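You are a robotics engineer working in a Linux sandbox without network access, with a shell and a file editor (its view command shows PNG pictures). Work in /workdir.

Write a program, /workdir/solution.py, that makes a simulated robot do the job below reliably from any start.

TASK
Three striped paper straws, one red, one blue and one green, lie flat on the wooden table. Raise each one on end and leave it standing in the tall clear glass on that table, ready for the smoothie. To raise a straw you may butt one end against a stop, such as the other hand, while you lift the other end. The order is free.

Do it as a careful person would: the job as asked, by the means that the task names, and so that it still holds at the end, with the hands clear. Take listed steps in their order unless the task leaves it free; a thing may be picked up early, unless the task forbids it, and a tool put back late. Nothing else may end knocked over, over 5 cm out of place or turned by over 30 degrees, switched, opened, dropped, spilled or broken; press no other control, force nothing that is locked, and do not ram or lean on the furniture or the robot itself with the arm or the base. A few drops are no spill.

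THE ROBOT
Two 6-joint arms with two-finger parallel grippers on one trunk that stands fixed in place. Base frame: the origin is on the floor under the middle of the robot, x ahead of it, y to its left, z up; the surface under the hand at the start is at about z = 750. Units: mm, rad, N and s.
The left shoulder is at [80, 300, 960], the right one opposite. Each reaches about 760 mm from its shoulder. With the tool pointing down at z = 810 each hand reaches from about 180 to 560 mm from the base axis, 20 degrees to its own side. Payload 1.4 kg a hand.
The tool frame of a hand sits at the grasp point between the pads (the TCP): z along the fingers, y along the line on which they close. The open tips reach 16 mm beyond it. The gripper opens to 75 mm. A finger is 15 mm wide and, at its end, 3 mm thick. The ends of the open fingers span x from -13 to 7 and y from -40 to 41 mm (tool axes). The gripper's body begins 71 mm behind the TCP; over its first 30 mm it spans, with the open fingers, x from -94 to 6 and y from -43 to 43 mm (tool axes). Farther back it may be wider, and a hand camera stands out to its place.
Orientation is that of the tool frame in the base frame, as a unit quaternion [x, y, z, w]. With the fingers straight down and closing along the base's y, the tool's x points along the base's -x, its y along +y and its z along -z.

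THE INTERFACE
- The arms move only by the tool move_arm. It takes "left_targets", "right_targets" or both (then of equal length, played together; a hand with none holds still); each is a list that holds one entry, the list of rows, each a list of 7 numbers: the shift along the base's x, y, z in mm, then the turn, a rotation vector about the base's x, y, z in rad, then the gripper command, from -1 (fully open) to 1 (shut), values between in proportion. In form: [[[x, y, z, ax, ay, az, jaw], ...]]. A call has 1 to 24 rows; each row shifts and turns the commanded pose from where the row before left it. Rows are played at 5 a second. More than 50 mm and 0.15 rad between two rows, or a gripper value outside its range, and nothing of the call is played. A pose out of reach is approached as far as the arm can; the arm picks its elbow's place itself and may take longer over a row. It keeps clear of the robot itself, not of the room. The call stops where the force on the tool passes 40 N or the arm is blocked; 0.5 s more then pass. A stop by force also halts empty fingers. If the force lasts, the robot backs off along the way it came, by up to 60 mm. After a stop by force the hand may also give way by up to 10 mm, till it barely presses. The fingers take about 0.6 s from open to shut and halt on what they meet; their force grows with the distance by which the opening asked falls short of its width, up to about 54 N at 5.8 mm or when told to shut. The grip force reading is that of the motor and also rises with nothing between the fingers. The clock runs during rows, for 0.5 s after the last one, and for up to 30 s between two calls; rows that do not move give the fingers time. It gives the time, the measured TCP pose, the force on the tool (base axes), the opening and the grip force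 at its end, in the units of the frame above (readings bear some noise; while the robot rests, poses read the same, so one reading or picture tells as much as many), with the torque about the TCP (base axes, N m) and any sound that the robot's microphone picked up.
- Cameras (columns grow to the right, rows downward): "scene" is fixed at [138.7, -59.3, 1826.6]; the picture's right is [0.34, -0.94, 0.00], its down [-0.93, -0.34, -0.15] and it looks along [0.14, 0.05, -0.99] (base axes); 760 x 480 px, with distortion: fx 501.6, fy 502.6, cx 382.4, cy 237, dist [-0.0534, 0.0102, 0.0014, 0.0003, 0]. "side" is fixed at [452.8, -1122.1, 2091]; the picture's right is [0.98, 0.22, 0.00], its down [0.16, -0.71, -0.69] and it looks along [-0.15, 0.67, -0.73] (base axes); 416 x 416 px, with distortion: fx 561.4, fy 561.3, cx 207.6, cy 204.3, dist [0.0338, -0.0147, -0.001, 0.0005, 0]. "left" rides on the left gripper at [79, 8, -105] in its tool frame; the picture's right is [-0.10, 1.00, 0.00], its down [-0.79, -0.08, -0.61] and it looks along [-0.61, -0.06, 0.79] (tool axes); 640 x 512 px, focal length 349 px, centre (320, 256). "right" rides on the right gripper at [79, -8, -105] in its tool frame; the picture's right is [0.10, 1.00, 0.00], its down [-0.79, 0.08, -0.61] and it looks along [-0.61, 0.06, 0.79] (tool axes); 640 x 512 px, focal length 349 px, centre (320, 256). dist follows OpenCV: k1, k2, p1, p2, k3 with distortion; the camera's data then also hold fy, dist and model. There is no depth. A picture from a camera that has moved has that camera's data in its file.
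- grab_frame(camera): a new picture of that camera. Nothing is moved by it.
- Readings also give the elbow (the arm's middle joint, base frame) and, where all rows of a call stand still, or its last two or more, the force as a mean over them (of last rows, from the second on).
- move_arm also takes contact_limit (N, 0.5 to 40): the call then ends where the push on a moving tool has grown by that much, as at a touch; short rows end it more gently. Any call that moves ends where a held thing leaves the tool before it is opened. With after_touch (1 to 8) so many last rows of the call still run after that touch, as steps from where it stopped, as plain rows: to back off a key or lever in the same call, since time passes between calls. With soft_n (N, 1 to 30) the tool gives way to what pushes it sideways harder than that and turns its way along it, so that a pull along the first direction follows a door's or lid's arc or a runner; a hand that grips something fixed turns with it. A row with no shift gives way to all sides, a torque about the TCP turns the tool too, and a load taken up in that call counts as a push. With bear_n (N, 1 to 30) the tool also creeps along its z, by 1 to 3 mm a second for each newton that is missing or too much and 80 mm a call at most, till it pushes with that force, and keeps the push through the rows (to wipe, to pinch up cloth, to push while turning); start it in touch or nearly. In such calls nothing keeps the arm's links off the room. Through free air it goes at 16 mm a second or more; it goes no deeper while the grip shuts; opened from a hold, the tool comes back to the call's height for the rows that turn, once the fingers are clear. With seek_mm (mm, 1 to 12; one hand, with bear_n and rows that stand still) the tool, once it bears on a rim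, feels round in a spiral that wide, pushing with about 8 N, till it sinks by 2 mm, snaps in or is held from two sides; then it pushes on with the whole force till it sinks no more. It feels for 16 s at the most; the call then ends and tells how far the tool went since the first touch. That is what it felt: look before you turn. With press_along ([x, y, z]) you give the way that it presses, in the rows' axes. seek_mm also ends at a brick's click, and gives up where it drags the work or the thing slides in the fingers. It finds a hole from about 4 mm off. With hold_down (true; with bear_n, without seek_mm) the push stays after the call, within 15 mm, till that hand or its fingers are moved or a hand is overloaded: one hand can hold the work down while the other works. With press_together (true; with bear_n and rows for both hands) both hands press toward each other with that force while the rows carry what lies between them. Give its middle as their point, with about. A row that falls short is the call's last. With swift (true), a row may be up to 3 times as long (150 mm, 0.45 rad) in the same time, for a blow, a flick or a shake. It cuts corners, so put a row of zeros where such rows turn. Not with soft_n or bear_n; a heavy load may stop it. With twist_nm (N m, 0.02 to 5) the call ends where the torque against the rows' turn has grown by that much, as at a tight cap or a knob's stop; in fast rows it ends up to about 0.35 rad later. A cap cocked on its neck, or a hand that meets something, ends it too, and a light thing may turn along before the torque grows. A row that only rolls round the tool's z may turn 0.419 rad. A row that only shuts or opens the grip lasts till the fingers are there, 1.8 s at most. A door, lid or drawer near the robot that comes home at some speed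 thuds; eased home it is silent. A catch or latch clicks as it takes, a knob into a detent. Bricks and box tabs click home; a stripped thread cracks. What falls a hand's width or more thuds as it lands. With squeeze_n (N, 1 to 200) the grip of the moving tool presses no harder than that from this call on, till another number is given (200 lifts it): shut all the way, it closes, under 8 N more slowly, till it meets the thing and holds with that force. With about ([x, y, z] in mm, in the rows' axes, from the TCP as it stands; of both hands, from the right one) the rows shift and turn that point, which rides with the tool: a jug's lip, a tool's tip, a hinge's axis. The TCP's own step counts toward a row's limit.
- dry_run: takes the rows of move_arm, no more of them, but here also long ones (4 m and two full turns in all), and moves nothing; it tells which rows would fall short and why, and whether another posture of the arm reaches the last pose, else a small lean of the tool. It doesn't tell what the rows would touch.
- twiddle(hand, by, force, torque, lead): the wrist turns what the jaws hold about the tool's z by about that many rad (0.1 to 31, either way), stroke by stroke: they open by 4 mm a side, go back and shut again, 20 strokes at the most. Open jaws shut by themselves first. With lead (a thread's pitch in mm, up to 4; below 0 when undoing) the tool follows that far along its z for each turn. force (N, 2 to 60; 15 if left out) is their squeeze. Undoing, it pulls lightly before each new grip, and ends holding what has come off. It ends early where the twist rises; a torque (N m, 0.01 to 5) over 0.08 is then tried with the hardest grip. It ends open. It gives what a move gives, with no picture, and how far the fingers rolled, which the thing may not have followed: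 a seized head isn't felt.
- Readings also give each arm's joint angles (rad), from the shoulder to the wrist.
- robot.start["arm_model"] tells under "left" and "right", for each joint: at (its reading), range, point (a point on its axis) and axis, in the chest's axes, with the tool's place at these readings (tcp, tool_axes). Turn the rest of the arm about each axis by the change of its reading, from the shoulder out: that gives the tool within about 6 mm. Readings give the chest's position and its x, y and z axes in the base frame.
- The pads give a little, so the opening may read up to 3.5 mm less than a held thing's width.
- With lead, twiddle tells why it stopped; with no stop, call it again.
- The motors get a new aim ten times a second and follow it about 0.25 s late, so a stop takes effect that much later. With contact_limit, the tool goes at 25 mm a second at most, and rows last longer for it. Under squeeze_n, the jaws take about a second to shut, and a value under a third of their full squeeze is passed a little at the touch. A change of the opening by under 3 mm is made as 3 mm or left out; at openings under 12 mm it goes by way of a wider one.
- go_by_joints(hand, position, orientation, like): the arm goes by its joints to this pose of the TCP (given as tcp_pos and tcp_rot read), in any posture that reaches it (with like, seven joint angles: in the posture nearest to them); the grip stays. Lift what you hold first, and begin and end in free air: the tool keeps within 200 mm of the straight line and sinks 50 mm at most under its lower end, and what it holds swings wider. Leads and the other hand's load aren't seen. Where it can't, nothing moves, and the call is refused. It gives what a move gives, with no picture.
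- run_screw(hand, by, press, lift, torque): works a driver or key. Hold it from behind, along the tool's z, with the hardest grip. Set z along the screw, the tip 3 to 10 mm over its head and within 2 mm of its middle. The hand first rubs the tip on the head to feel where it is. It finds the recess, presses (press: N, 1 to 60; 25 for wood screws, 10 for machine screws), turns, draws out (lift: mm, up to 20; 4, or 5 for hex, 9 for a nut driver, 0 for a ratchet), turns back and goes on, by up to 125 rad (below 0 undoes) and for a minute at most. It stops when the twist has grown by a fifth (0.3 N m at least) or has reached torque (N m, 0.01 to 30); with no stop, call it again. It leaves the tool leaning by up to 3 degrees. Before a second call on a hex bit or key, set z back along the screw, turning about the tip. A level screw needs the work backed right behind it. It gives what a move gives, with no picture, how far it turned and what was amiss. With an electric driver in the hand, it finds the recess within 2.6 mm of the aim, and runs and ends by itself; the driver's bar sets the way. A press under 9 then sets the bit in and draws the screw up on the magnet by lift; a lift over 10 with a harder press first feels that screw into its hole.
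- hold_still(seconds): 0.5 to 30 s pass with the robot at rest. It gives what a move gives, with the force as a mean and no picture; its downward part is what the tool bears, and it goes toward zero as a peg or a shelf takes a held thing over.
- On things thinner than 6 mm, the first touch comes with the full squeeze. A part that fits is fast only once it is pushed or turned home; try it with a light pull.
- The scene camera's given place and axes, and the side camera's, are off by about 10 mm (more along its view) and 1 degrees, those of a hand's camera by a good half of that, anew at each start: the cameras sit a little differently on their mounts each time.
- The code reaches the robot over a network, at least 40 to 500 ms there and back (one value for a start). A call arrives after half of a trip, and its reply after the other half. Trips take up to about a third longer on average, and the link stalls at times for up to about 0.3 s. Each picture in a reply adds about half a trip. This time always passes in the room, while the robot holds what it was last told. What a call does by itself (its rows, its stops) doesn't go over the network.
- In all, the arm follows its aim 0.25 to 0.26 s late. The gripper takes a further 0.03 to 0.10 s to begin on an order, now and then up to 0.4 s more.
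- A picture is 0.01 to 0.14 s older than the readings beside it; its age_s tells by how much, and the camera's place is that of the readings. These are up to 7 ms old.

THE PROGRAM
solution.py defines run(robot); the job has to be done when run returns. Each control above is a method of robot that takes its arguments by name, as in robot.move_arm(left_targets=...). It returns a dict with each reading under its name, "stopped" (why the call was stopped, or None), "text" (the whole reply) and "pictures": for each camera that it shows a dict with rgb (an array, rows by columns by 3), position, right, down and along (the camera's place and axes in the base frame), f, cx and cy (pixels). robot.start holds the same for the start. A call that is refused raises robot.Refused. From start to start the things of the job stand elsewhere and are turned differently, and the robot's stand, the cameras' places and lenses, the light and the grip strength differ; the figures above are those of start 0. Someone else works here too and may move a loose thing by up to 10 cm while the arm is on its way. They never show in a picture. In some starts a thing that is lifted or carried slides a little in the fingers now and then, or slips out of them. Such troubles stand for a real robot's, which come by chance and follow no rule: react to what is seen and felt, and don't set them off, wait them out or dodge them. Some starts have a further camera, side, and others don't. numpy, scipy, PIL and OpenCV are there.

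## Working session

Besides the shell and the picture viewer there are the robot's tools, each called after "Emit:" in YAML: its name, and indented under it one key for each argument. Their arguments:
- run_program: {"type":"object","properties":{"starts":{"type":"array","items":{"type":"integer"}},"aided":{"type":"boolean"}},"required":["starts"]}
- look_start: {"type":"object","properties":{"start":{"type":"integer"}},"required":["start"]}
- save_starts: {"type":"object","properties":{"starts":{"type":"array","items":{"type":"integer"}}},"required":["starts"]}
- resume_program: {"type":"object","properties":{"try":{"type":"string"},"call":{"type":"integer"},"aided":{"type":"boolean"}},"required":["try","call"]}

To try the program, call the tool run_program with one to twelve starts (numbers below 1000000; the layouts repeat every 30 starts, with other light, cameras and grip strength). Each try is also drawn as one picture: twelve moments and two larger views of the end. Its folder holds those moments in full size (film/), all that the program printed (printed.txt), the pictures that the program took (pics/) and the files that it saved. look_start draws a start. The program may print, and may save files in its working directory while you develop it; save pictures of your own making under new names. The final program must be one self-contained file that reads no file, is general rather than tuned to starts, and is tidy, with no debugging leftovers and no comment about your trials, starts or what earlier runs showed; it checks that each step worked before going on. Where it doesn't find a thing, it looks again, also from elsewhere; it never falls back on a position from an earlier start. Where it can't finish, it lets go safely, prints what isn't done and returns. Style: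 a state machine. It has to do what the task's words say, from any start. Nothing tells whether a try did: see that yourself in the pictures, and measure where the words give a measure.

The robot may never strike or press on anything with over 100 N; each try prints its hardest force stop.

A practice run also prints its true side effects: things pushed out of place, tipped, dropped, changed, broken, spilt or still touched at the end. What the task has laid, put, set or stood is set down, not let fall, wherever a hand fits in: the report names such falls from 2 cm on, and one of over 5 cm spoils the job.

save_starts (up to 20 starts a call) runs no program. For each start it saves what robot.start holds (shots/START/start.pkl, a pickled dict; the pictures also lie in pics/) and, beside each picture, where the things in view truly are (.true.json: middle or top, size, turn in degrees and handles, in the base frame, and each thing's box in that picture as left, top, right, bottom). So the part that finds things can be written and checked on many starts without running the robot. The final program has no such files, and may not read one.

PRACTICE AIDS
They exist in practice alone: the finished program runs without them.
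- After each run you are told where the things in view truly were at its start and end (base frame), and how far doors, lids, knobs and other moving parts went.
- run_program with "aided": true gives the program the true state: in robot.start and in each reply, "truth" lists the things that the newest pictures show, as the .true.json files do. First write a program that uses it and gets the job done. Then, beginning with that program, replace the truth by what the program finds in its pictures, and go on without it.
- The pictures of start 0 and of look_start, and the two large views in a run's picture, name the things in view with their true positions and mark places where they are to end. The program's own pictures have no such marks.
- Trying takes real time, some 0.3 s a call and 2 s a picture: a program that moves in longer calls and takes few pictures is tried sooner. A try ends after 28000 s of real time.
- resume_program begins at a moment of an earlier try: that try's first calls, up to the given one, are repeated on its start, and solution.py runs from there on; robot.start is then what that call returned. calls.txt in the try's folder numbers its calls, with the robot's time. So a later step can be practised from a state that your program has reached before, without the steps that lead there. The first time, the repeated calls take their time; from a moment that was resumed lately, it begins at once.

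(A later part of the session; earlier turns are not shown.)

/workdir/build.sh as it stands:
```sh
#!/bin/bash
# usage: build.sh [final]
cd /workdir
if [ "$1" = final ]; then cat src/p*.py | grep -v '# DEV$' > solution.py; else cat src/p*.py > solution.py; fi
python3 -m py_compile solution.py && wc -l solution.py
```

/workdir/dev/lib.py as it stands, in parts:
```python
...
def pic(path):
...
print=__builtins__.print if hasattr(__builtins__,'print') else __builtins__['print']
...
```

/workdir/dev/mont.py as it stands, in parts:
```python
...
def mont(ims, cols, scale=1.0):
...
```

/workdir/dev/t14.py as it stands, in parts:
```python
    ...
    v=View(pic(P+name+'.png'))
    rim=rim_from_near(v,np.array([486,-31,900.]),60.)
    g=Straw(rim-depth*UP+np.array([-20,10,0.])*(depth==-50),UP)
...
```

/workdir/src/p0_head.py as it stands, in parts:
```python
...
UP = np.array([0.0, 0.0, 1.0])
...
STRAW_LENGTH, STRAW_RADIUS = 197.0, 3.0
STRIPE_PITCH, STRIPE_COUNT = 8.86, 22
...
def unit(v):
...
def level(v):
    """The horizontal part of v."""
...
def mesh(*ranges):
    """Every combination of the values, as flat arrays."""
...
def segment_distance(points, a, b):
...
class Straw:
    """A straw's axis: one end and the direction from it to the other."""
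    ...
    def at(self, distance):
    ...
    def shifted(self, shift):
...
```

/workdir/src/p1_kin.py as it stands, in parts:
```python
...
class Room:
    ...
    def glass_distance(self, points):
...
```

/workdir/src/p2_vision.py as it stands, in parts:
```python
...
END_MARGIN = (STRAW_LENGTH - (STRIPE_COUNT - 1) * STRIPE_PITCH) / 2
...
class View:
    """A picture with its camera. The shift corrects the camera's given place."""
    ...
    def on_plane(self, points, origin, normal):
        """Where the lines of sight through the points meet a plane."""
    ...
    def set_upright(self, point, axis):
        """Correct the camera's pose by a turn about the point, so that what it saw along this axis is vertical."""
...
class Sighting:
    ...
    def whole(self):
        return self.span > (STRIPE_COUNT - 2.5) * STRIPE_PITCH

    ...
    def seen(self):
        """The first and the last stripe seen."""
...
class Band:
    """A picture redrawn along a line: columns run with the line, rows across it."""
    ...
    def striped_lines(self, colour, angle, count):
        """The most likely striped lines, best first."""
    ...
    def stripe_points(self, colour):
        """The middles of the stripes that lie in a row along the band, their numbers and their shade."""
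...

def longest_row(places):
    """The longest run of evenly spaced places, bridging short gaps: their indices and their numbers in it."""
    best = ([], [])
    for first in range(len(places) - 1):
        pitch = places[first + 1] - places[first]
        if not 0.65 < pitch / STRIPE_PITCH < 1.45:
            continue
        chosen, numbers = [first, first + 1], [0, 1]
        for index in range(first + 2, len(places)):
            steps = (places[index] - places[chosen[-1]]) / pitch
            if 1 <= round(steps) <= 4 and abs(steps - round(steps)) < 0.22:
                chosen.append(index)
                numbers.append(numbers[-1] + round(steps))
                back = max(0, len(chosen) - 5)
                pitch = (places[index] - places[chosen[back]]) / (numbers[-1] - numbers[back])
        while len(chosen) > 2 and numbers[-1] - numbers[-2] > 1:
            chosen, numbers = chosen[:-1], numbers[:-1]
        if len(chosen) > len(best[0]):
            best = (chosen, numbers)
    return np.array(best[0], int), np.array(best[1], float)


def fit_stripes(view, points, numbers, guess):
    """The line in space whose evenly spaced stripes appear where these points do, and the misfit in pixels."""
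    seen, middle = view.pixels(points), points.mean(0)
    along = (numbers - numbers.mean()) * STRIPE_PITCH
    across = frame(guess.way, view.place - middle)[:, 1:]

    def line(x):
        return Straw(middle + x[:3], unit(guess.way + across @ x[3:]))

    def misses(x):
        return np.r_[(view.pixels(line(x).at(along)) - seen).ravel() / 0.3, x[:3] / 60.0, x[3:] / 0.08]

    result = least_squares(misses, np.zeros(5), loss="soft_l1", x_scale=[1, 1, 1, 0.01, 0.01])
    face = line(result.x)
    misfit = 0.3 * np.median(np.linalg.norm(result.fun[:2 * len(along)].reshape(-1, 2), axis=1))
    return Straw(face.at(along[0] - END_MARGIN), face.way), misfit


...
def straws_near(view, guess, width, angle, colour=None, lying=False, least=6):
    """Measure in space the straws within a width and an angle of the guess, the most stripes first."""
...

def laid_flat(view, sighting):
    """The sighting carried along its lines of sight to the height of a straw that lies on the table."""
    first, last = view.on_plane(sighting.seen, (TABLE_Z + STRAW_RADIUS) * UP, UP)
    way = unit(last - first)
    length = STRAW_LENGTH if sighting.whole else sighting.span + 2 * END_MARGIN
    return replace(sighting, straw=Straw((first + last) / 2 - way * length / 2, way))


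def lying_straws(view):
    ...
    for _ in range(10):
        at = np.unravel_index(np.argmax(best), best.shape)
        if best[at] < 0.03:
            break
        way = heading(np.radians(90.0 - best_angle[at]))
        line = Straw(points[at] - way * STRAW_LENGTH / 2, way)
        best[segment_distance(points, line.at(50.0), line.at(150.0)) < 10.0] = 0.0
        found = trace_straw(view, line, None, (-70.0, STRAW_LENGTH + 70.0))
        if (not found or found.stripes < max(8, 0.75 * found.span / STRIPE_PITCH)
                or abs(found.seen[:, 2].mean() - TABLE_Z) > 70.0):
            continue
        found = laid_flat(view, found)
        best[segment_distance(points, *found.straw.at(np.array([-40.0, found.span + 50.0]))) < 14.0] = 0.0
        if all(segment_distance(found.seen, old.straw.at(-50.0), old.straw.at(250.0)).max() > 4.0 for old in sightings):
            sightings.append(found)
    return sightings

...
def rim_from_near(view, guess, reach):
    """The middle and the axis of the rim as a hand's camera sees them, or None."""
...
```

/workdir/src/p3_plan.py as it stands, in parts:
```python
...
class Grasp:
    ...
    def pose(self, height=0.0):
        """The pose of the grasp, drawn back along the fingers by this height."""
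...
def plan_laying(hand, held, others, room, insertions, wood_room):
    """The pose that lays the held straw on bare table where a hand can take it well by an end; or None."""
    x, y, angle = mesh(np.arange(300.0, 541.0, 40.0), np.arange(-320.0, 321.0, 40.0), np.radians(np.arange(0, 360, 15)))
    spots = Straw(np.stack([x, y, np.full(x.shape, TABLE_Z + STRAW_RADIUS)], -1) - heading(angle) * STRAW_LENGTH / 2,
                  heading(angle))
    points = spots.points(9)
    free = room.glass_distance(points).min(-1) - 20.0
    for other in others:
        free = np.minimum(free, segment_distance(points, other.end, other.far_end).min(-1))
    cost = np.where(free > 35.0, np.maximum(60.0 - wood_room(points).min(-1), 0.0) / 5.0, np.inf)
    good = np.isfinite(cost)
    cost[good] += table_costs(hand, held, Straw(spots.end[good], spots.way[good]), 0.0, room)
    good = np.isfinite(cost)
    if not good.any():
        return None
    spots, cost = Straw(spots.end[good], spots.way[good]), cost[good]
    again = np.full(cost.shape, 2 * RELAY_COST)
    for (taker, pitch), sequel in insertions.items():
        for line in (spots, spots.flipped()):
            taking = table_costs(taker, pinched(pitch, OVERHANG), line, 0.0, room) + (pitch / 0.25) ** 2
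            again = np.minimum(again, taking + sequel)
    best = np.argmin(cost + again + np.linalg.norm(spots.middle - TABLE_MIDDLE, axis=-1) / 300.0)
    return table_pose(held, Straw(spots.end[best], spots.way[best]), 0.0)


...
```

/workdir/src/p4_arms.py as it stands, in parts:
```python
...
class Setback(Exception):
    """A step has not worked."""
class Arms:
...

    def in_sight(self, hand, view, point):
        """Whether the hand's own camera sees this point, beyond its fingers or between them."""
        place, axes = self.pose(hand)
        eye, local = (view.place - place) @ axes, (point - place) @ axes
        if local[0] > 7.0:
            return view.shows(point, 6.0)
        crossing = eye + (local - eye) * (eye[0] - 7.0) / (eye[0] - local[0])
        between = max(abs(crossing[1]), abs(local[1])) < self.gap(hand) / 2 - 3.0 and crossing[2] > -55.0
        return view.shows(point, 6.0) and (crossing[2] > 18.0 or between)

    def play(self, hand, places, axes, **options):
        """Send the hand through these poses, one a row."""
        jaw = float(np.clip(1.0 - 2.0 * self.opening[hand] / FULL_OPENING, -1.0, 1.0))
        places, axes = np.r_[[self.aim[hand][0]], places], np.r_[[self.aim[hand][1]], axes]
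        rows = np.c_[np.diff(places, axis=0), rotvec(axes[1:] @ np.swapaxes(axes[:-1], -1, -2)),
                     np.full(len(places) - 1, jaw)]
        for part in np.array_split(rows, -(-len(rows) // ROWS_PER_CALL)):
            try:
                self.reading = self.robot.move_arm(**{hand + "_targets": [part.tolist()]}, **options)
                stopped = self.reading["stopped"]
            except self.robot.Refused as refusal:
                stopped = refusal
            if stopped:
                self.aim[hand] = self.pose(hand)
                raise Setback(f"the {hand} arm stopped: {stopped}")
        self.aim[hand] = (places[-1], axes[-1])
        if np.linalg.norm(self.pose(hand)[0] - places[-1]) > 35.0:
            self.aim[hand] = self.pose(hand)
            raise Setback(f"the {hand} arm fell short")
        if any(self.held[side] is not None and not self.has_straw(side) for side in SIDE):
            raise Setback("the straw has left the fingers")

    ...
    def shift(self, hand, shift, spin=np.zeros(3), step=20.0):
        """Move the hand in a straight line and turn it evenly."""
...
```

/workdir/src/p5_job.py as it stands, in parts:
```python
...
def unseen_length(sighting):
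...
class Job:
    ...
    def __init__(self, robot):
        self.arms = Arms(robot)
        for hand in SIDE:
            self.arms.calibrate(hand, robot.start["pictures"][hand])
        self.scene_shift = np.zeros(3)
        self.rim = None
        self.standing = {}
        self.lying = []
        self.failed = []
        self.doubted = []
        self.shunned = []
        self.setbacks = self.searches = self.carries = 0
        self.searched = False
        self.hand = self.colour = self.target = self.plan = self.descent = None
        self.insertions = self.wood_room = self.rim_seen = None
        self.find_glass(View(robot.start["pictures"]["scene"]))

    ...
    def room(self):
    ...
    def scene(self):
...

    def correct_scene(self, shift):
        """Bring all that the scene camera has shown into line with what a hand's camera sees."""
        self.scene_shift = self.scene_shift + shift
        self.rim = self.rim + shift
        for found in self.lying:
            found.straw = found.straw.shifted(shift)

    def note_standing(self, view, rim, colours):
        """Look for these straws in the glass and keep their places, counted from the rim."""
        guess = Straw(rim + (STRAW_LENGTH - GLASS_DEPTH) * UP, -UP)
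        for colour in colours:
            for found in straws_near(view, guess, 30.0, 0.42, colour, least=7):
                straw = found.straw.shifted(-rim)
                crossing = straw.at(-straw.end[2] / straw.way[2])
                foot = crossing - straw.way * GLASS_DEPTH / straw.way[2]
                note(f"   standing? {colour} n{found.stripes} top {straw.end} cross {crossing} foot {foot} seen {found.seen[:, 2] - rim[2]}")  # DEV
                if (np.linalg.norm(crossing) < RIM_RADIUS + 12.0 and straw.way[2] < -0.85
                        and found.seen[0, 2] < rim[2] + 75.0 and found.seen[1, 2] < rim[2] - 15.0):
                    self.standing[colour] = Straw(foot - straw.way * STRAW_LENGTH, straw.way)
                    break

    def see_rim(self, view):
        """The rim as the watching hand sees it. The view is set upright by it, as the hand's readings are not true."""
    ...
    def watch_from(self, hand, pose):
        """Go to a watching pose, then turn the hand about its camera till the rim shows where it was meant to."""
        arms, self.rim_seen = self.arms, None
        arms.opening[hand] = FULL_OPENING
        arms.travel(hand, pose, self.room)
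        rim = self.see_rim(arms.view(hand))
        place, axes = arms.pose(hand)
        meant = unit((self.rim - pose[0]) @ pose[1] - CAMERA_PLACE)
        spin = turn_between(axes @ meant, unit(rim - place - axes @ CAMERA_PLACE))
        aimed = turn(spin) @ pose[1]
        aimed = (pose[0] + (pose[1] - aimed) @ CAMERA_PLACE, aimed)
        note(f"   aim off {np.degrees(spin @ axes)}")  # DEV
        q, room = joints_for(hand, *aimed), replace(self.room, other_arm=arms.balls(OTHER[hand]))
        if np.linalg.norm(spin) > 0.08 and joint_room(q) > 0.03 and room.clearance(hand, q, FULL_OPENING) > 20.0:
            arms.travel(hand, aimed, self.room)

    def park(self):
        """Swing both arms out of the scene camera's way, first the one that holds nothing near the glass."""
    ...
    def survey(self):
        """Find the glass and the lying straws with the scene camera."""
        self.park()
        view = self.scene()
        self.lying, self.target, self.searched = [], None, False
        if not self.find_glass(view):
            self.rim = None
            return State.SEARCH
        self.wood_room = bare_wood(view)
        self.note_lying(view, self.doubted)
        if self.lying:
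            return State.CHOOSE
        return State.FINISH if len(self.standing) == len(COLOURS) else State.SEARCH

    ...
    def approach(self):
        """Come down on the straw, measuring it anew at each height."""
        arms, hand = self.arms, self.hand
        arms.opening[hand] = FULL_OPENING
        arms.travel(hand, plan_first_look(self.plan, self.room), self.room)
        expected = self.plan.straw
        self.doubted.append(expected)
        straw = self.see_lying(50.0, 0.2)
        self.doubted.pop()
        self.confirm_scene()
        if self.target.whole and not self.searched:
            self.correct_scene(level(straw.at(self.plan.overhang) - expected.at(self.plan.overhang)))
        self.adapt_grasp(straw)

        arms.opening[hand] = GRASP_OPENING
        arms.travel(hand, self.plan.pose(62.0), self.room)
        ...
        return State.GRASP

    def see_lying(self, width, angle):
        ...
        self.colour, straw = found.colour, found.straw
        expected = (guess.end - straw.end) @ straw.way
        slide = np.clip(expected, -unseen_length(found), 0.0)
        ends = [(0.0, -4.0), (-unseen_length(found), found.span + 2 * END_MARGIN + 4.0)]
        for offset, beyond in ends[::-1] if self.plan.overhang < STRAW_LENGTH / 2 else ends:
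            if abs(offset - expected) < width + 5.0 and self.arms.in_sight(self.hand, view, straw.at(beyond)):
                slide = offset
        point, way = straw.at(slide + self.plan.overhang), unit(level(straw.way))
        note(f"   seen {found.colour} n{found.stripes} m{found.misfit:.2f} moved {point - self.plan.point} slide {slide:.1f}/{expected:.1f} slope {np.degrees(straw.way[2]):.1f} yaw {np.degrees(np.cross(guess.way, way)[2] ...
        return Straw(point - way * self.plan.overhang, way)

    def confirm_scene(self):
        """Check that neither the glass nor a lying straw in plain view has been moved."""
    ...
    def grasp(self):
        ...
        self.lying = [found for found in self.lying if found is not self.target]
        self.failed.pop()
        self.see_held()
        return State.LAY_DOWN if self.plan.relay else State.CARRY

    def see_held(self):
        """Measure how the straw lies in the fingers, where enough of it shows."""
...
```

View /workdir/v/a.png

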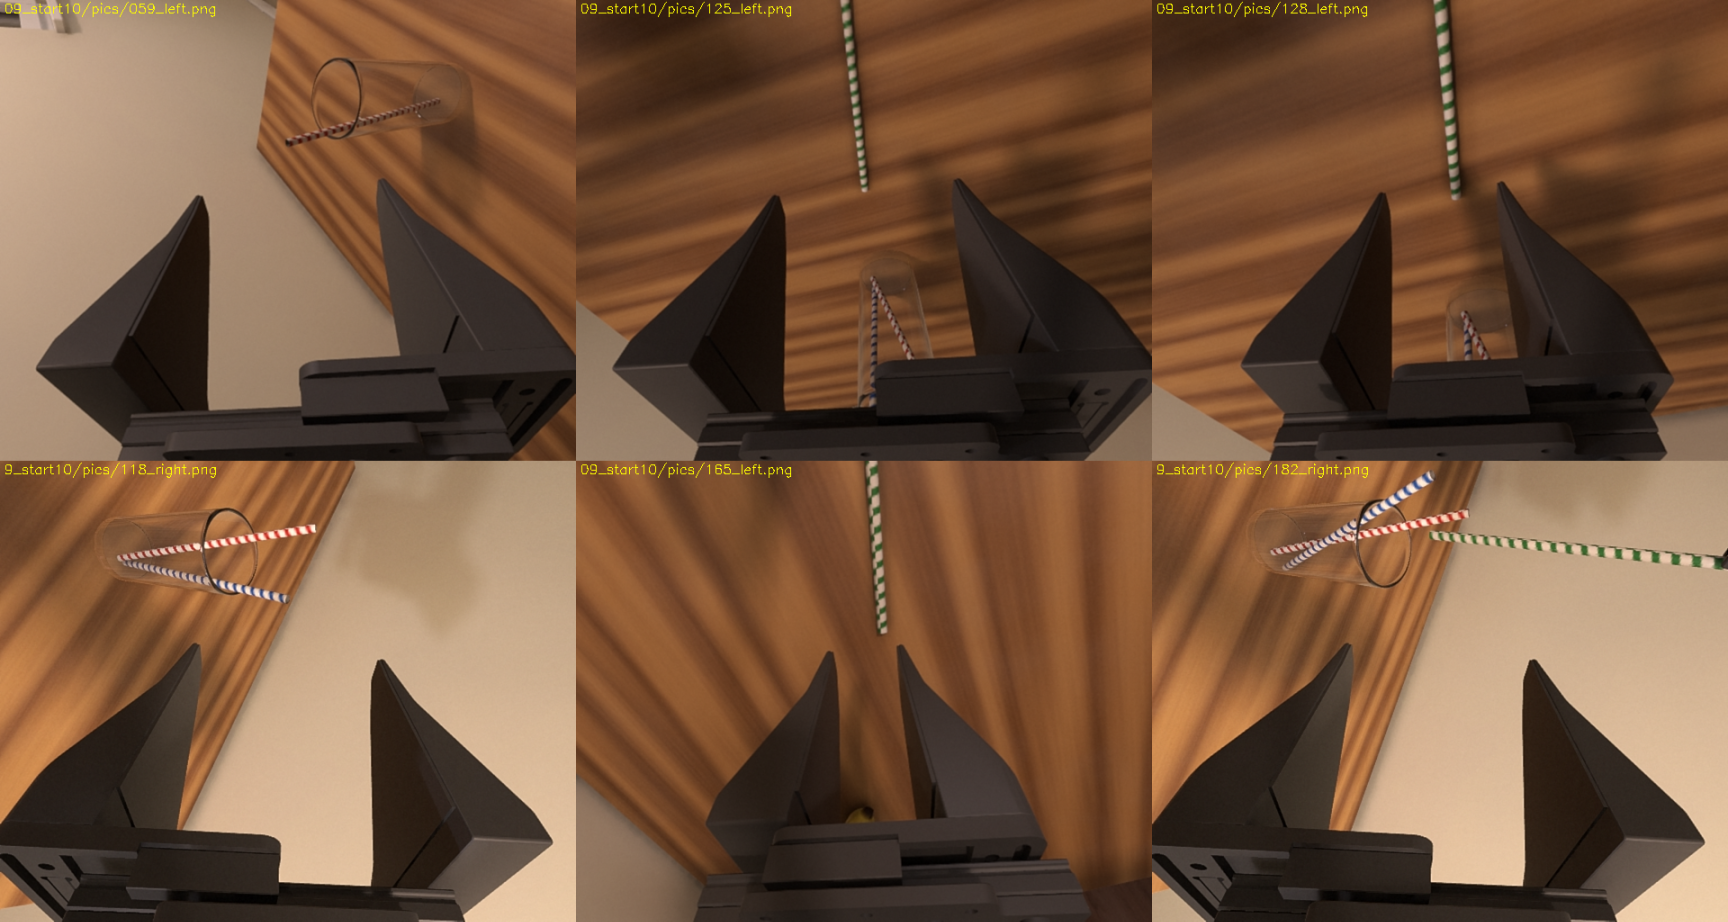

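```bash
cd /workdir && python3 - <<'EOF'
import sys; sys.path.insert(0,'dev')
from lib import *
v=View(pic('runs/009_start10/pics/059_left.png'))
rim,ax=rim_from_near(v,np.array([488,-55,908.]),25.); v.set_upright(rim,ax)
g=Straw(rim+61*UP,-UP)
rows=[]
lines=Band(v,g,(-50,247),72).striped_lines('red',0.42,6)
line=lines[0]; guess=line; reach=(-50,247)
for it in range(3):
    b=Band(v,line,reach,5.0); r=b.stripe_points('red')
    im=np.clip((np.exp(b.image)-14)*1.6,0,255).astype(np.uint8)[...,::-1]
    im=cv2.resize(im,None,fx=3,fy=3,interpolation=cv2.INTER_CUBIC)
    pts,nums,_=r
    for p in pts:
        a=(p-b.line.end)@b.line.way; c=(p-b.line.end)@b.across
        cv2.circle(im,(int((a-b.along[0])/0.6*3+1),int((c-b.aside[0])/0.6*3+1)),3,(0,255,255),-1)
    rows.append(im)
    line,mis=fit_stripes(v,pts,nums,guess); print(nums,line.end-rim,line.way,mis)
    reach=(nums[-1]*STRIPE_PITCH-STRAW_LENGTH-10,STRAW_LENGTH+20)
cv2.imwrite('v/a.png',mont(rows,1))
EOF
```

```text
      rim fits [([-2.1, 1.5], 0.83), ([-2.1, 1.5], 0.83), ([-2.1, 1.6], 0.82), ([-2.1, 1.5], 0.83)]
[ 0.  1.  2.  3.  4.  5.  6.  7.  9. 10. 11. 12. 13. 14. 15. 16. 17. 18. 19. 20. 21. 22.] [13.82 30.54 64.88] [-0.06 -0.1  -0.99] 0.3355420313063528
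[ 0.  1.  2.  3.  4.  5.  6.  7.  8.  9. 10. 11. 12. 13.] [  8.49  24.45 -12.57] [-0.05 -0.1  -0.99] 0.21426358668863746
[ 0.  1.  2.  6.  7.  8.  9. 10. 11. 12. 13. 14. 15. 16. 17.] [ 55.01 -39.17 -57.09] [-0.18  0.05 -0.98] 0.5061841832838843
```

View /workdir/v/a.png

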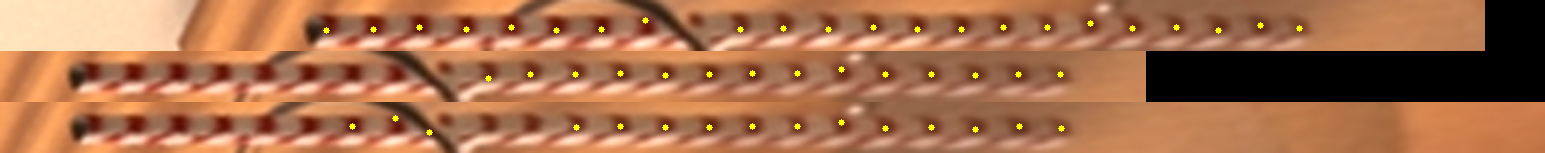

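```bash
cd /workdir && python3 - <<'EOF'
p='src/p2_vision.py'; s=open(p).read()
a=s.index('def longest_row'); b=s.index('def fit_stripes')
s=s[:a]+'''def longest_row(places):
    """The longest run of places spaced evenly, but for perspective and short gaps: their indices and numbers."""
    gaps = np.diff(places)
    gaps = gaps[(gaps > 0.65 * STRIPE_PITCH) & (gaps < 1.45 * STRIPE_PITCH)]
    if len(gaps) < 3:
        return np.array([], int), np.array([])
    rate, bend = mesh(np.arange(0.86, 1.15, 0.006) / np.median(gaps), np.linspace(-1.5e-4, 1.5e-4, 25))
    along = places - np.median(places)
    counts = np.outer(rate, along) + np.outer(bend, along ** 2)
    votes = np.exp(2j * np.pi * counts).sum(1)
    best = np.argmax(np.abs(votes) - 4e3 * np.abs(bend))
    counts = counts[best] - np.angle(votes[best]) / (2 * np.pi)
    numbers = np.round(counts)
    chosen = np.flatnonzero(np.abs(counts - numbers) < 0.17)
    chosen = max(np.split(chosen, np.flatnonzero(np.diff(numbers[chosen]) > 4) + 1), key=len)
    paired = np.flatnonzero(np.diff(numbers[chosen]) == 1)
    chosen = chosen[paired[0]:paired[-1] + 2] if len(paired) else chosen[:0]
    return chosen, numbers[chosen]


'''+s[b:]
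s=s.replace('''def laid_flat(view, sighting):''','''def end_beyond(view, stripe, way):
    """How far beyond its outermost stripe a lying straw ends, if bare table shows there; else None."""
    band = Band(view, Straw(stripe, way), (-30.0, 36.0), 9.0)
    warmth = band.image[..., 0] - band.image[..., 2]
    table = np.median(warmth[np.abs(band.aside) > 6.0][:, band.along < 0.0])
    core = np.abs(band.aside) < 1.6
    bare = (warmth[core].mean(0) > table - 0.3) & band.shown[core].all(0) & (band.along > 0.0)
    starts = np.flatnonzero(np.lib.stride_tricks.sliding_window_view(bare, int(12.0 / band.STEP)).all(1))
    return band.along[starts[0]] if len(starts) else None


def laid_flat(view, sighting):''')
open(p,'w').write(s)
EOF
cat > dev/t15.py <<'EOF'
from lib import *
import re
note=lambda t:None
tiles=[]
for d in sys.argv[1:]:
    files=sorted(glob.glob(d+'/pics/*_left.png')+glob.glob(d+'/pics/*_right.png'))
    for f in files[2:]:
        v=View(pic(f))
        if v.axes[2,2]>-0.55 or v.place[2]>1080 or abs(v.axes[2,0])>0.4: continue
        # straw roughly along the picture's columns
        a,b=[v.on_plane(v.place+v.axes@np.array([0,y,1.]),753*UP,UP) for y in (-0.1,-0.7)]
        g=Straw(a-20*unit(b-a),unit(b-a))
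        S=[x for x in straws_near(v,g,45,0.3,None,lying=True) if abs(x.seen[:,2].mean()-750)<32]
        if not S: continue
        x=S[0]; e0=end_beyond(v,x.seen[0],-x.straw.way); e1=end_beyond(v,x.seen[1],x.straw.way)
        band=Band(v,x.straw,(-40,230),9.0)
        im=np.clip(np.exp(band.image)-14,0,255).astype(np.uint8)[...,::-1]*band.shown[...,None]
        im=np.ascontiguousarray(im.astype(np.uint8))
        for e,pos in ((e0,lambda e:END_MARGIN-e),(e1,lambda e:END_MARGIN+x.span+e)):
            if e is not None:
                c=int((pos(e)+40)/0.6); im[:7,c]=(0,255,255); im[-7:,c]=(0,255,255)
        for pp in (END_MARGIN,END_MARGIN+x.span):
            c=int((pp+40)/0.6); im[:5,c]=(255,0,255)
        tiles.append(im)
cv2.imwrite('v/a.png',mont(tiles,4,1.0)); print(len(tiles))
EOF
python3 dev/t15.py runs/009_start10 runs/009_start9 runs/008_start28 runs/009_start8 runs/009_start3 runs/008_start6 runs/008_start2 runs/009_start11; python3 dev/t14.py | grep -v "rim fits" | cut -c1-120 | head -26;  python3 dev/t7.py > /tmp/t7_new.txt 2>&1; diff <(sed 's/ [0-9.]*\/[0-9.]*s//; s/ c[0-9.]* \[[^]]*\]//g' /tmp/t7_old.txt) <(sed 's/ [0-9.]*\/[0-9.]*s//; s/ c[0-9.]* \[[^]]*\]//g' /tmp/t7_new.txt)
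```

```text
88
9c9
< 8 rim [ -3. -24.] 0.119 | g n22/22 | g!b n22/22 | r n22/22 
---
> 8 rim [ -3. -24.] 0.119 | g n22/22 | r n22/22 | g!b n22/22 | g!r n15/21 
17c17
< 16 rim [ 5. -6.] 0.090 | g!b n22/22 | r n21/22 | g n22/22 
---
> 16 rim [ 5. -6.] 0.090 | b n22/22 | r n21/22 | g n22/22 
28c28
< 27 rim [-8. -4.] 0.120 | g n22/22 | g!b n22/22 | r n22/22 
---
> 27 rim [-8. -4.] 0.120 | g n22/22 | g!b n22/22 | r n22/22 | g!r n9/12 
35c35
< 34 rim [ -7. -12.] 0.114 | r n22/22 | g!b n21/21 | g n19/19 
---
> 34 rim [ -7. -12.] 0.114 | r n22/22 | g n19/19 | g!b n21/21 | r n9/11 Traceback (most recent call last):
  File "/workdir/dev/t14.py", line 9, in <module>
    print(name,col,depth,[(f.stripes,float(round(f.misfit,2)),np.round(f.straw.end-rim).tolist(),np.round(np.degrees(f.straw.way[:2]),1).tolist()) for f in straws_near(v,g,45 if depth==-50 else 14,0.25 if depth==-50 else 0.1,col,least=8)])
                                                                                                                                                            ~~~~~~~~~~~^^^^^^^^^^^^^^^^^^^^^^^^^^^^^^^^^^^^^^^^^^^^^^^^^^^^^^^^^^^^^^^^^^^^^^
  File "/workdir/src/p2_vision.py", line 253, in straws_near
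    lines = Band(view, guess, reach, width + 100.0 * angle, lying).striped_lines(colour, angle, 6)
            ~~~~^^^^^^^^^^^^^^^^^^^^^^^^^^^^^^^^^^^^^^^^^^^^^^^^^^
  File "/workdir/src/p2_vision.py", line 129, in __init__
    points = self.points(self.along[None, :], self.aside[:, None])
  File "/workdir/src/p2_vision.py", line 133, in points
    return self.line.at(along) + np.multiply.outer(aside, self.across)
           ~~~~~~~~~~~~^^^^^^^
  File "/workdir/src/p0_head.py", line 88, in at
    return self.end + np.multiply.outer(distance, self.way)
           ~~~~~~~~~^~~~~~~~~~~~~~~~~~~~~~~~~~~~~~~~~~~~~~~
ValueError: operands could not be broadcast together with shapes (2,3) (1,545,3) 
```

View /workdir/v/a.png

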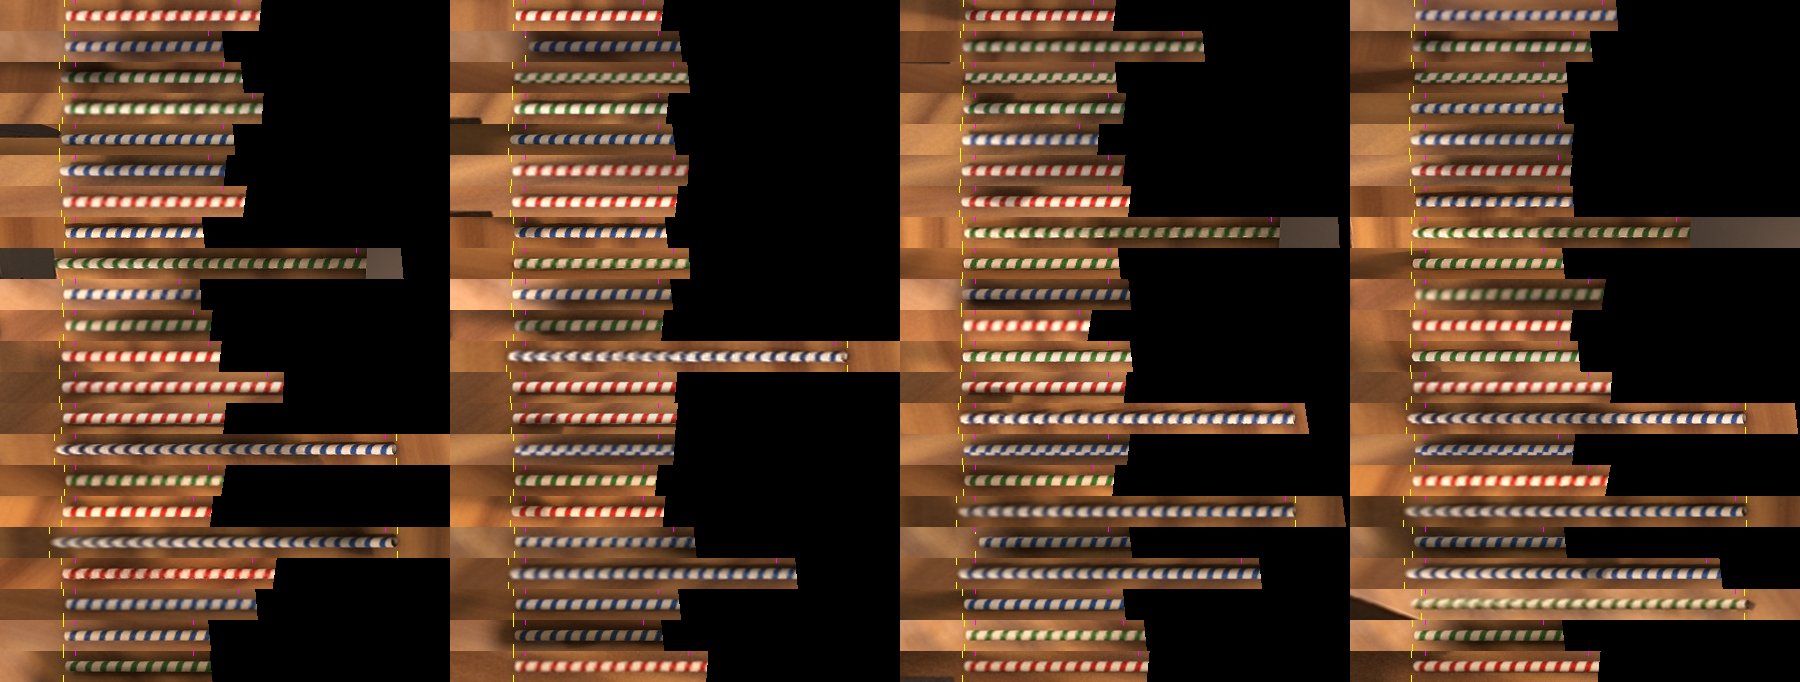

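```bash
cd /workdir && sed -i 's/rim=rim_from_near(v,np.array(\[486,-31,900.\]),60.)/rim,ax=rim_from_near(v,np.array([486,-31,900.]),60.); v.set_upright(rim,ax)/' dev/t14.py && python3 - <<'EOF'
p='src/p2_vision.py'; s=open(p).read()
s=s.replace("return self.span > (STRIPE_COUNT - 2.5) * STRIPE_PITCH","return self.span > (STRIPE_COUNT - 2.5) * STRIPE_PITCH and self.stripes > STRIPE_COUNT - 5")
s=s.replace("found.stripes < max(8, 0.75 * found.span / STRIPE_PITCH)","found.stripes < max(8, 0.85 * found.span / STRIPE_PITCH)")
s=s.replace("    return band.along[starts[0]] if len(starts) else None","    return band.along[starts[0]] - 1.5 if len(starts) else None")
open(p,'w').write(s)

p='src/p4_arms.py'; s=open(p).read()
a=s.index('    def in_sight('); b=s.index('    def play(')
s=s[:a]+s[b:]
open(p,'w').write(s)

p='src/p5_job.py'; s=open(p).read()
a=s.index('        expected = (guess.end - straw.end) @ straw.way'); b=s.index('        point, way = straw.at(slide')
s=s[:a]+'''        expected = (guess.end - straw.end) @ straw.way
        before, after = end_beyond(view, found.seen[0], -straw.way), end_beyond(view, found.seen[1], straw.way)
        if before is not None:
            slide = END_MARGIN - before
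        elif after is not None:
            slide = END_MARGIN + found.span + after - STRAW_LENGTH
        else:
            slide = np.clip(expected, -unseen_length(found), 0.0)
        if self.target.whole and abs(slide - expected) > width + 10.0:
            raise Setback("the straw's end is not where it was seen")
'''+s[b:]
s=s.replace('''        if self.target.whole and not self.searched:
            self.correct_scene(level(straw.at(self.plan.overhang) - expected.at(self.plan.overhang)))
''','''        if self.target.whole and not self.searched:
            self.shift_scene(self.scene_shift + level(straw.at(self.plan.overhang) - expected.at(self.plan.overhang)))
            self.scene_errors.append(self.scene_shift)
''')
a=s.index('    def correct_scene('); b=s.index('    def note_standing(')
s=s[:a]+'''    def shift_scene(self, shift):
        """Give all that the scene camera has shown this correction."""
        change, self.scene_shift = shift - self.scene_shift, shift
        self.rim = None if self.rim is None else self.rim + change
        for found in self.lying:
            found.straw = found.straw.shifted(change)

    def settle_scene(self):
        """Correct the scene camera by all that the hands' cameras have shown of its error."""
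        self.shift_scene(np.median(self.scene_errors, axis=0))

'''+s[b:]
s=s.replace('''        self.scene_shift = np.zeros(3)
''','''        self.scene_shift = np.zeros(3)
        self.scene_errors = [np.zeros(3)]
''')
s=s.replace('''        self.park()
        view = self.scene()
''','''        self.park()
        self.settle_scene()
        view = self.scene()
''')
s=s.replace('''        self.failed.pop()
        self.see_held()
''','''        self.failed.pop()
        self.settle_scene()
        self.see_held()
''')
s=s.replace('''        rim = self.see_rim(arms.view(hand))
        place, axes = arms.pose(hand)
''','''        rim = self.see_rim(arms.view(hand))
        if np.linalg.norm(level(rim - self.rim)) < 50.0:
            self.scene_errors.append(self.scene_shift + level(rim - self.rim))
        place, axes = arms.pose(hand)
''')
s=s.replace('''        place, axes = arms.pose(hand)
        arms.shift(hand, self.plan.pose()[0] - place - 6.0 * UP, step=5.0)
''','''        arms.shift(hand, self.plan.pose()[0] - arms.pose(hand)[0] - 6.0 * UP, step=5.0)
        for _ in range(3):
            miss = self.plan.pose()[0] - arms.pose(hand)[0]
            if miss[2] > -1.0:
                break
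            note(f"   again {-miss}")  # DEV
            arms.shift(hand, level(miss) / 2 - 3.0 * UP)
''')
open(p,'w').write(s)

p='src/p3_plan.py'; s=open(p).read()
s=s.replace('''    free = room.glass_distance(points).min(-1) - 20.0
    for other in others:
        free = np.minimum(free, segment_distance(points, other.end, other.far_end).min(-1))
    cost = np.where(free > 35.0, np.maximum(60.0 - wood_room(points).min(-1), 0.0) / 5.0, np.inf)
''','''    free = room.glass_distance(points).min(-1) - 30.0
    cost = np.maximum(60.0 - wood_room(points).min(-1), 0.0) / 5.0 + np.maximum(110.0 - free, 0.0) / 30.0
    for other in others:
        free = np.minimum(free, segment_distance(points, other.end, other.far_end).min(-1))
    cost[free < 35.0] = np.inf
''')
open(p,'w').write(s)
EOF
./build.sh; python3 dev/t14.py | grep -v "rim fits" | cut -c1-130
```

```text
1655 solution.py
029_right blue -50 [(17, 0.12, [-29.0, 13.0, 61.0], [-1.1, 0.9])]
034_right blue -14 [(18, 0.11, [5.0, -4.0, 29.0], [1.6, 0.4])]
037_right blue 35 [(18, 0.12, [5.0, -6.0, -21.0], [2.5, -0.3])]
039_right blue 85 [(18, 0.2, [5.0, -2.0, -72.0], [4.9, -0.7])]
041_right blue 120 [(18, 0.22, [-1.0, -9.0, -103.0], [3.8, -3.2])]
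046_right blue 120 [(17, 0.28, [-11.0, -12.0, -104.0], [2.2, -4.0])]
090_left red -50 [(19, 0.13, [-16.0, 0.0, 50.0], [1.8, -0.0])]
092_left red -50 [(16, 0.13, [-16.0, -4.0, 92.0], [-1.0, -1.3])]
095_left red -14 [(19, 0.1, [0.0, 3.0, 49.0], [-2.3, -0.4])]
098_left red 35 [(19, 0.12, [2.0, 5.0, -4.0], [-2.0, 1.3])]
100_left red 85 [(18, 0.19, [4.0, 6.0, -57.0], [0.1, 1.8])]
102_left red 120 [(17, 0.21, [7.0, 5.0, -94.0], [0.1, 3.1])]
140_right green -50 [(16, 0.15, [-18.0, 14.0, 62.0], [-1.1, 0.9]), (16, 0.16, [-18.0, 14.0, 62.0], [-1.1, 1.0])]
143_right green -14 [(18, 0.19, [2.0, -2.0, 30.0], [1.8, 0.8]), (18, 0.21, [2.0, -2.0, 30.0], [1.8, 0.9])]
146_right green 35 [(20, 0.3, [3.0, -5.0, -19.0], [1.8, 0.1]), (19, 0.26, [3.0, -5.0, -19.0], [1.8, -0.0])]
149_right green 85 [(20, 0.46, [0.0, -6.0, -73.0], [2.1, -1.4])]
166_right green -50 [(16, 0.12, [-23.0, 19.0, 63.0], [2.2, 1.5])]
170_right green -14 [(18, 0.12, [5.0, -3.0, 20.0], [1.7, -0.6])]
174_right green 35 [(18, 0.13, [7.0, -2.0, -27.0], [2.7, -0.7])]
177_right green 85 [(17, 0.18, [3.0, 1.0, -81.0], [5.8, -1.2])]
179_right green 120 [(18, 0.28, [4.0, -0.0, -114.0], [6.0, -1.2])]
204_right green -50 [(20, 0.13, [-12.0, 25.0, 64.0], [-0.8, 0.5]), (18, 0.11, [-13.0, 24.0, 60.0], [-1.0, 0.2]), (18, 0.11, [-13.0
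207_right green -14 [(18, 0.1, [12.0, 7.0, 19.0], [1.9, 2.9]), (18, 0.12, [12.0, 6.0, 19.0], [1.6, 2.8])]
212_right green 35 [(18, 0.19, [5.0, -2.0, -30.0], [2.4, 2.3])]
214_right green 85 [(17, 0.31, [3.0, 4.0, -86.0], [5.4, 2.6])]
223_right green 120 [(19, 0.34, [4.0, -1.0, -99.0], [5.4, 2.8])]
059_right red []
059_right green []
059_right blue [(21, [20.0, -29.0, 58.0], [-3.0, -5.0, -136.0]), (18, [12.0, -33.0, 65.0], [-6.0, -7.0, -130.0])]
112_left red [(22, [4.0, 31.0, 57.0], [9.0, 4.0, -138.0]), (22, [4.0, 31.0, 57.0], [9.0, 4.0, -138.0]), (21, [4.0, 31.0, 57.0], [9
112_left green []
112_left blue [(21, [21.0, -34.0, 56.0], [-3.0, -9.0, -138.0])]
140_right red [(20, [4.0, 41.0, 56.0], [8.0, 7.0, -138.0])]
140_right green [(16, [-21.0, 17.0, 206.0], [-17.0, 14.0, 9.0])]
140_right blue [(15, [9.0, -28.0, 22.0], [-11.0, -5.0, -172.0])]
166_right red [(20, [6.0, 37.0, 56.0], [9.0, 7.0, -138.0]), (20, [6.0, 37.0, 56.0], [9.0, 7.0, -138.0])]
166_right green [(16, [-18.0, 23.0, 206.0], [-25.0, 18.0, 10.0]), (16, [-18.0, 23.0, 206.0], [-25.0, 18.0, 10.0])]
166_right blue [(21, [21.0, -29.0, 57.0], [-3.0, -6.0, -137.0])]
204_right red [(21, [6.0, 42.0, 53.0], [10.0, 9.0, -141.0]), (21, [7.0, 42.0, 53.0], [10.0, 9.0, -142.0])]
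204_right green [(18, [-16.0, 25.0, 222.0], [-12.0, 24.0, 25.0])]
204_right blue [(15, [37.0, -14.0, 49.0], [-4.0, -7.0, -144.0])]
233_right red [(21, [7.0, 42.0, 53.0], [9.0, 10.0, -142.0]), (21, [7.0, 42.0, 53.0], [9.0, 10.0, -142.0])]
233_right green [(7, [22.0, -17.0, 72.0], [0.0, -4.0, -124.0])]
233_right blue [(15, [35.0, -15.0, 51.0], [-4.0, -8.0, -142.0])]
```

Emit:
run_program:
  starts: [10,12,13,14,15,16,17,18]

```text
start 10: the program ran to its end; ended at 270 s after 175 calls; force stops 0; side effects: none; picture: runs/010_start10/film.png
truly, at the start (base frame, mm): paper straw middle [389.0, -168.0, 753.0], turned -180.0 degrees; tall glass middle [491.0, -52.0, 825.0], turned -54.0 degrees; paper straw middle [416.0, 202.0, 753.0], turned 62.0 degrees; paper straw middle [289.0, -22.0, 753.0], turned -12.0 degrees; banana middle [600.0, 331.0, 769.0], turned 90.0 degrees
truly, at the end (base frame, mm): paper straw middle [499.0, -33.0, 862.0], turned -116.0 degrees; tall glass middle [491.0, -52.0, 825.0], turned -54.0 degrees; paper straw middle [500.0, -71.0, 862.0], turned 108.0 degrees; paper straw middle [489.0, -72.0, 862.0], turned -96.0 degrees
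All straws stand in the glass.

start 12: the program ran to its end; ended at 301 s after 202 calls; force stops 0; side effects: none; picture: runs/010_start12/film.png
truly, at the start (base frame, mm): paper straw middle [408.0, -2.0, 753.0], turned -8.0 degrees; tall glass middle [314.0, 136.0, 825.0], turned -165.0 degrees; paper straw middle [404.0, 355.0, 753.0], turned 61.0 degrees; paper straw middle [235.0, 234.0, 753.0], turned -3.0 degrees; banana middle [600.0, 404.0, 769.0], turned 90.0 degrees
truly, at the end (base frame, mm): paper straw middle [315.0, 157.0, 862.0], turned -83.0 degrees; tall glass middle [314.0, 136.0, 825.0], turned -165.0 degrees; paper straw middle [320.0, 120.0, 862.0], turned -74.0 degrees; paper straw middle [324.0, 116.0, 862.0], turned -66.0 degrees
All straws stand in the glass.

start 13: the program ran to its end; ended at 312 s after 202 calls; force stops 0; side effects: none; picture: runs/010_start13/film.png
truly, at the start (base frame, mm): paper straw middle [434.0, 18.0, 753.0], turned 105.0 degrees; tall glass middle [366.0, 169.0, 825.0], turned 4.0 degrees; paper straw middle [447.0, 319.0, 753.0], turned 101.0 degrees; paper straw middle [255.0, 175.0, 753.0], turned 121.0 degrees; banana middle [650.0, 366.0, 769.0], turned 90.0 degrees
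truly, at the end (base frame, mm): paper straw middle [377.0, 187.0, 862.0], turned -119.0 degrees; tall glass middle [366.0, 169.0, 825.0], turned 4.0 degrees; paper straw middle [378.0, 154.0, 862.0], turned -36.0 degrees; paper straw middle [364.0, 190.0, 862.0], turned -83.0 degrees
approach: the glass has been moved
approach: the glass has been moved
All straws stand in the glass.

start 14: the program ran to its end; ended at 239 s after 148 calls; force stops 0; side effects: none; picture: runs/010_start14/film.png
truly, at the start (base frame, mm): paper straw middle [328.0, -112.0, 753.0], turned -41.0 degrees; tall glass middle [361.0, 180.0, 825.0], turned -134.0 degrees; paper straw middle [295.0, 314.0, 753.0], turned -14.0 degrees; paper straw middle [277.0, 118.0, 753.0], turned 103.0 degrees; banana middle [600.0, 391.0, 769.0], turned 90.0 degrees
truly, at the end (base frame, mm): paper straw middle [368.0, 200.0, 862.0], turned 84.0 degrees; tall glass middle [361.0, 180.0, 825.0], turned -134.0 degrees; paper straw middle [359.0, 160.0, 862.0], turned -102.0 degrees; paper straw middle [374.0, 164.0, 862.0], turned 124.0 degrees
All straws stand in the glass.

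start 15: the program ran to its end; ended at 285 s after 149 calls; force stops 0; side effects: none; picture: runs/010_start15/film.png
truly, at the start (base frame, mm): paper straw middle [500.0, -54.0, 753.0], turned 136.0 degrees; tall glass middle [518.0, 134.0, 825.0], turned 36.0 degrees; paper straw middle [296.0, 271.0, 753.0], turned 7.0 degrees; paper straw middle [258.0, 53.0, 753.0], turned -130.0 degrees; banana middle [650.0, 403.0, 769.0], turned 90.0 degrees
truly, at the end (base frame, mm): paper straw middle [518.0, 154.0, 862.0], turned 92.0 degrees; tall glass middle [518.0, 134.0, 825.0], turned 36.0 degrees; paper straw middle [525.0, 115.0, 862.0], turned -76.0 degrees; paper straw middle [534.0, 146.0, 862.0], turned -138.0 degrees
All straws stand in the glass.

start 16: the program ran to its end; ended at 272 s after 153 calls; force stops 0; side effects: none; picture: runs/010_start16/film.png
truly, at the start (base frame, mm): paper straw middle [303.0, -395.0, 753.0], turned 70.0 degrees; tall glass middle [583.0, -153.0, 825.0], turned 44.0 degrees; paper straw middle [319.0, 18.0, 753.0], turned -28.0 degrees; paper straw middle [277.0, -150.0, 753.0], turned -37.0 degrees; banana middle [650.0, 117.0, 769.0], turned 90.0 degrees
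truly, at the end (base frame, mm): paper straw middle [579.0, -169.0, 861.0], turned 75.0 degrees; tall glass middle [583.0, -153.0, 825.0], turned 44.0 degrees; paper straw middle [591.0, -133.0, 862.0], turned 69.0 degrees; paper straw middle [581.0, -132.0, 862.0], turned 94.0 degrees
All straws stand in the glass.

start 17: the program ran to its end; ended at 326 s after 192 calls; force stops 0; side effects: none; picture: runs/010_start17/film.png
truly, at the start (base frame, mm): paper straw middle [592.0, -212.0, 753.0], turned -172.0 degrees; tall glass middle [615.0, 4.0, 825.0], turned 83.0 degrees; paper straw middle [506.0, 232.0, 753.0], turned 136.0 degrees; paper straw middle [438.0, -29.0, 753.0], turned 156.0 degrees; banana middle [767.0, 300.0, 769.0], turned 90.0 degrees
truly, at the end (base frame, mm): paper straw middle [617.0, -18.0, 862.0], turned -107.0 degrees; tall glass middle [615.0, 4.0, 825.0], turned 83.0 degrees; paper straw middle [627.0, -16.0, 863.0], turned 122.0 degrees; paper straw middle [624.0, 23.0, 862.0], turned 64.0 degrees
All straws stand in the glass.

start 18: the program ran to its end; ended at 278 s after 182 calls; force stops 0; side effects: none; picture: runs/010_start18/film.png
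truly, at the start (base frame, mm): paper straw middle [476.0, -21.0, 753.0], turned -168.0 degrees; tall glass middle [429.0, 72.0, 825.0], turned 53.0 degrees; paper straw middle [368.0, 362.0, 753.0], turned 20.0 degrees; paper straw middle [231.0, 148.0, 753.0], turned 97.0 degrees; banana middle [650.0, 440.0, 769.0], turned 90.0 degrees
truly, at the end (base frame, mm): paper straw middle [427.0, 92.0, 862.0], turned -87.0 degrees; tall glass middle [429.0, 72.0, 825.0], turned 53.0 degrees; paper straw middle [443.0, 86.0, 862.0], turned 51.0 degrees; paper straw middle [436.0, 54.0, 862.0], turned 108.0 degrees
All straws stand in the glass.
```

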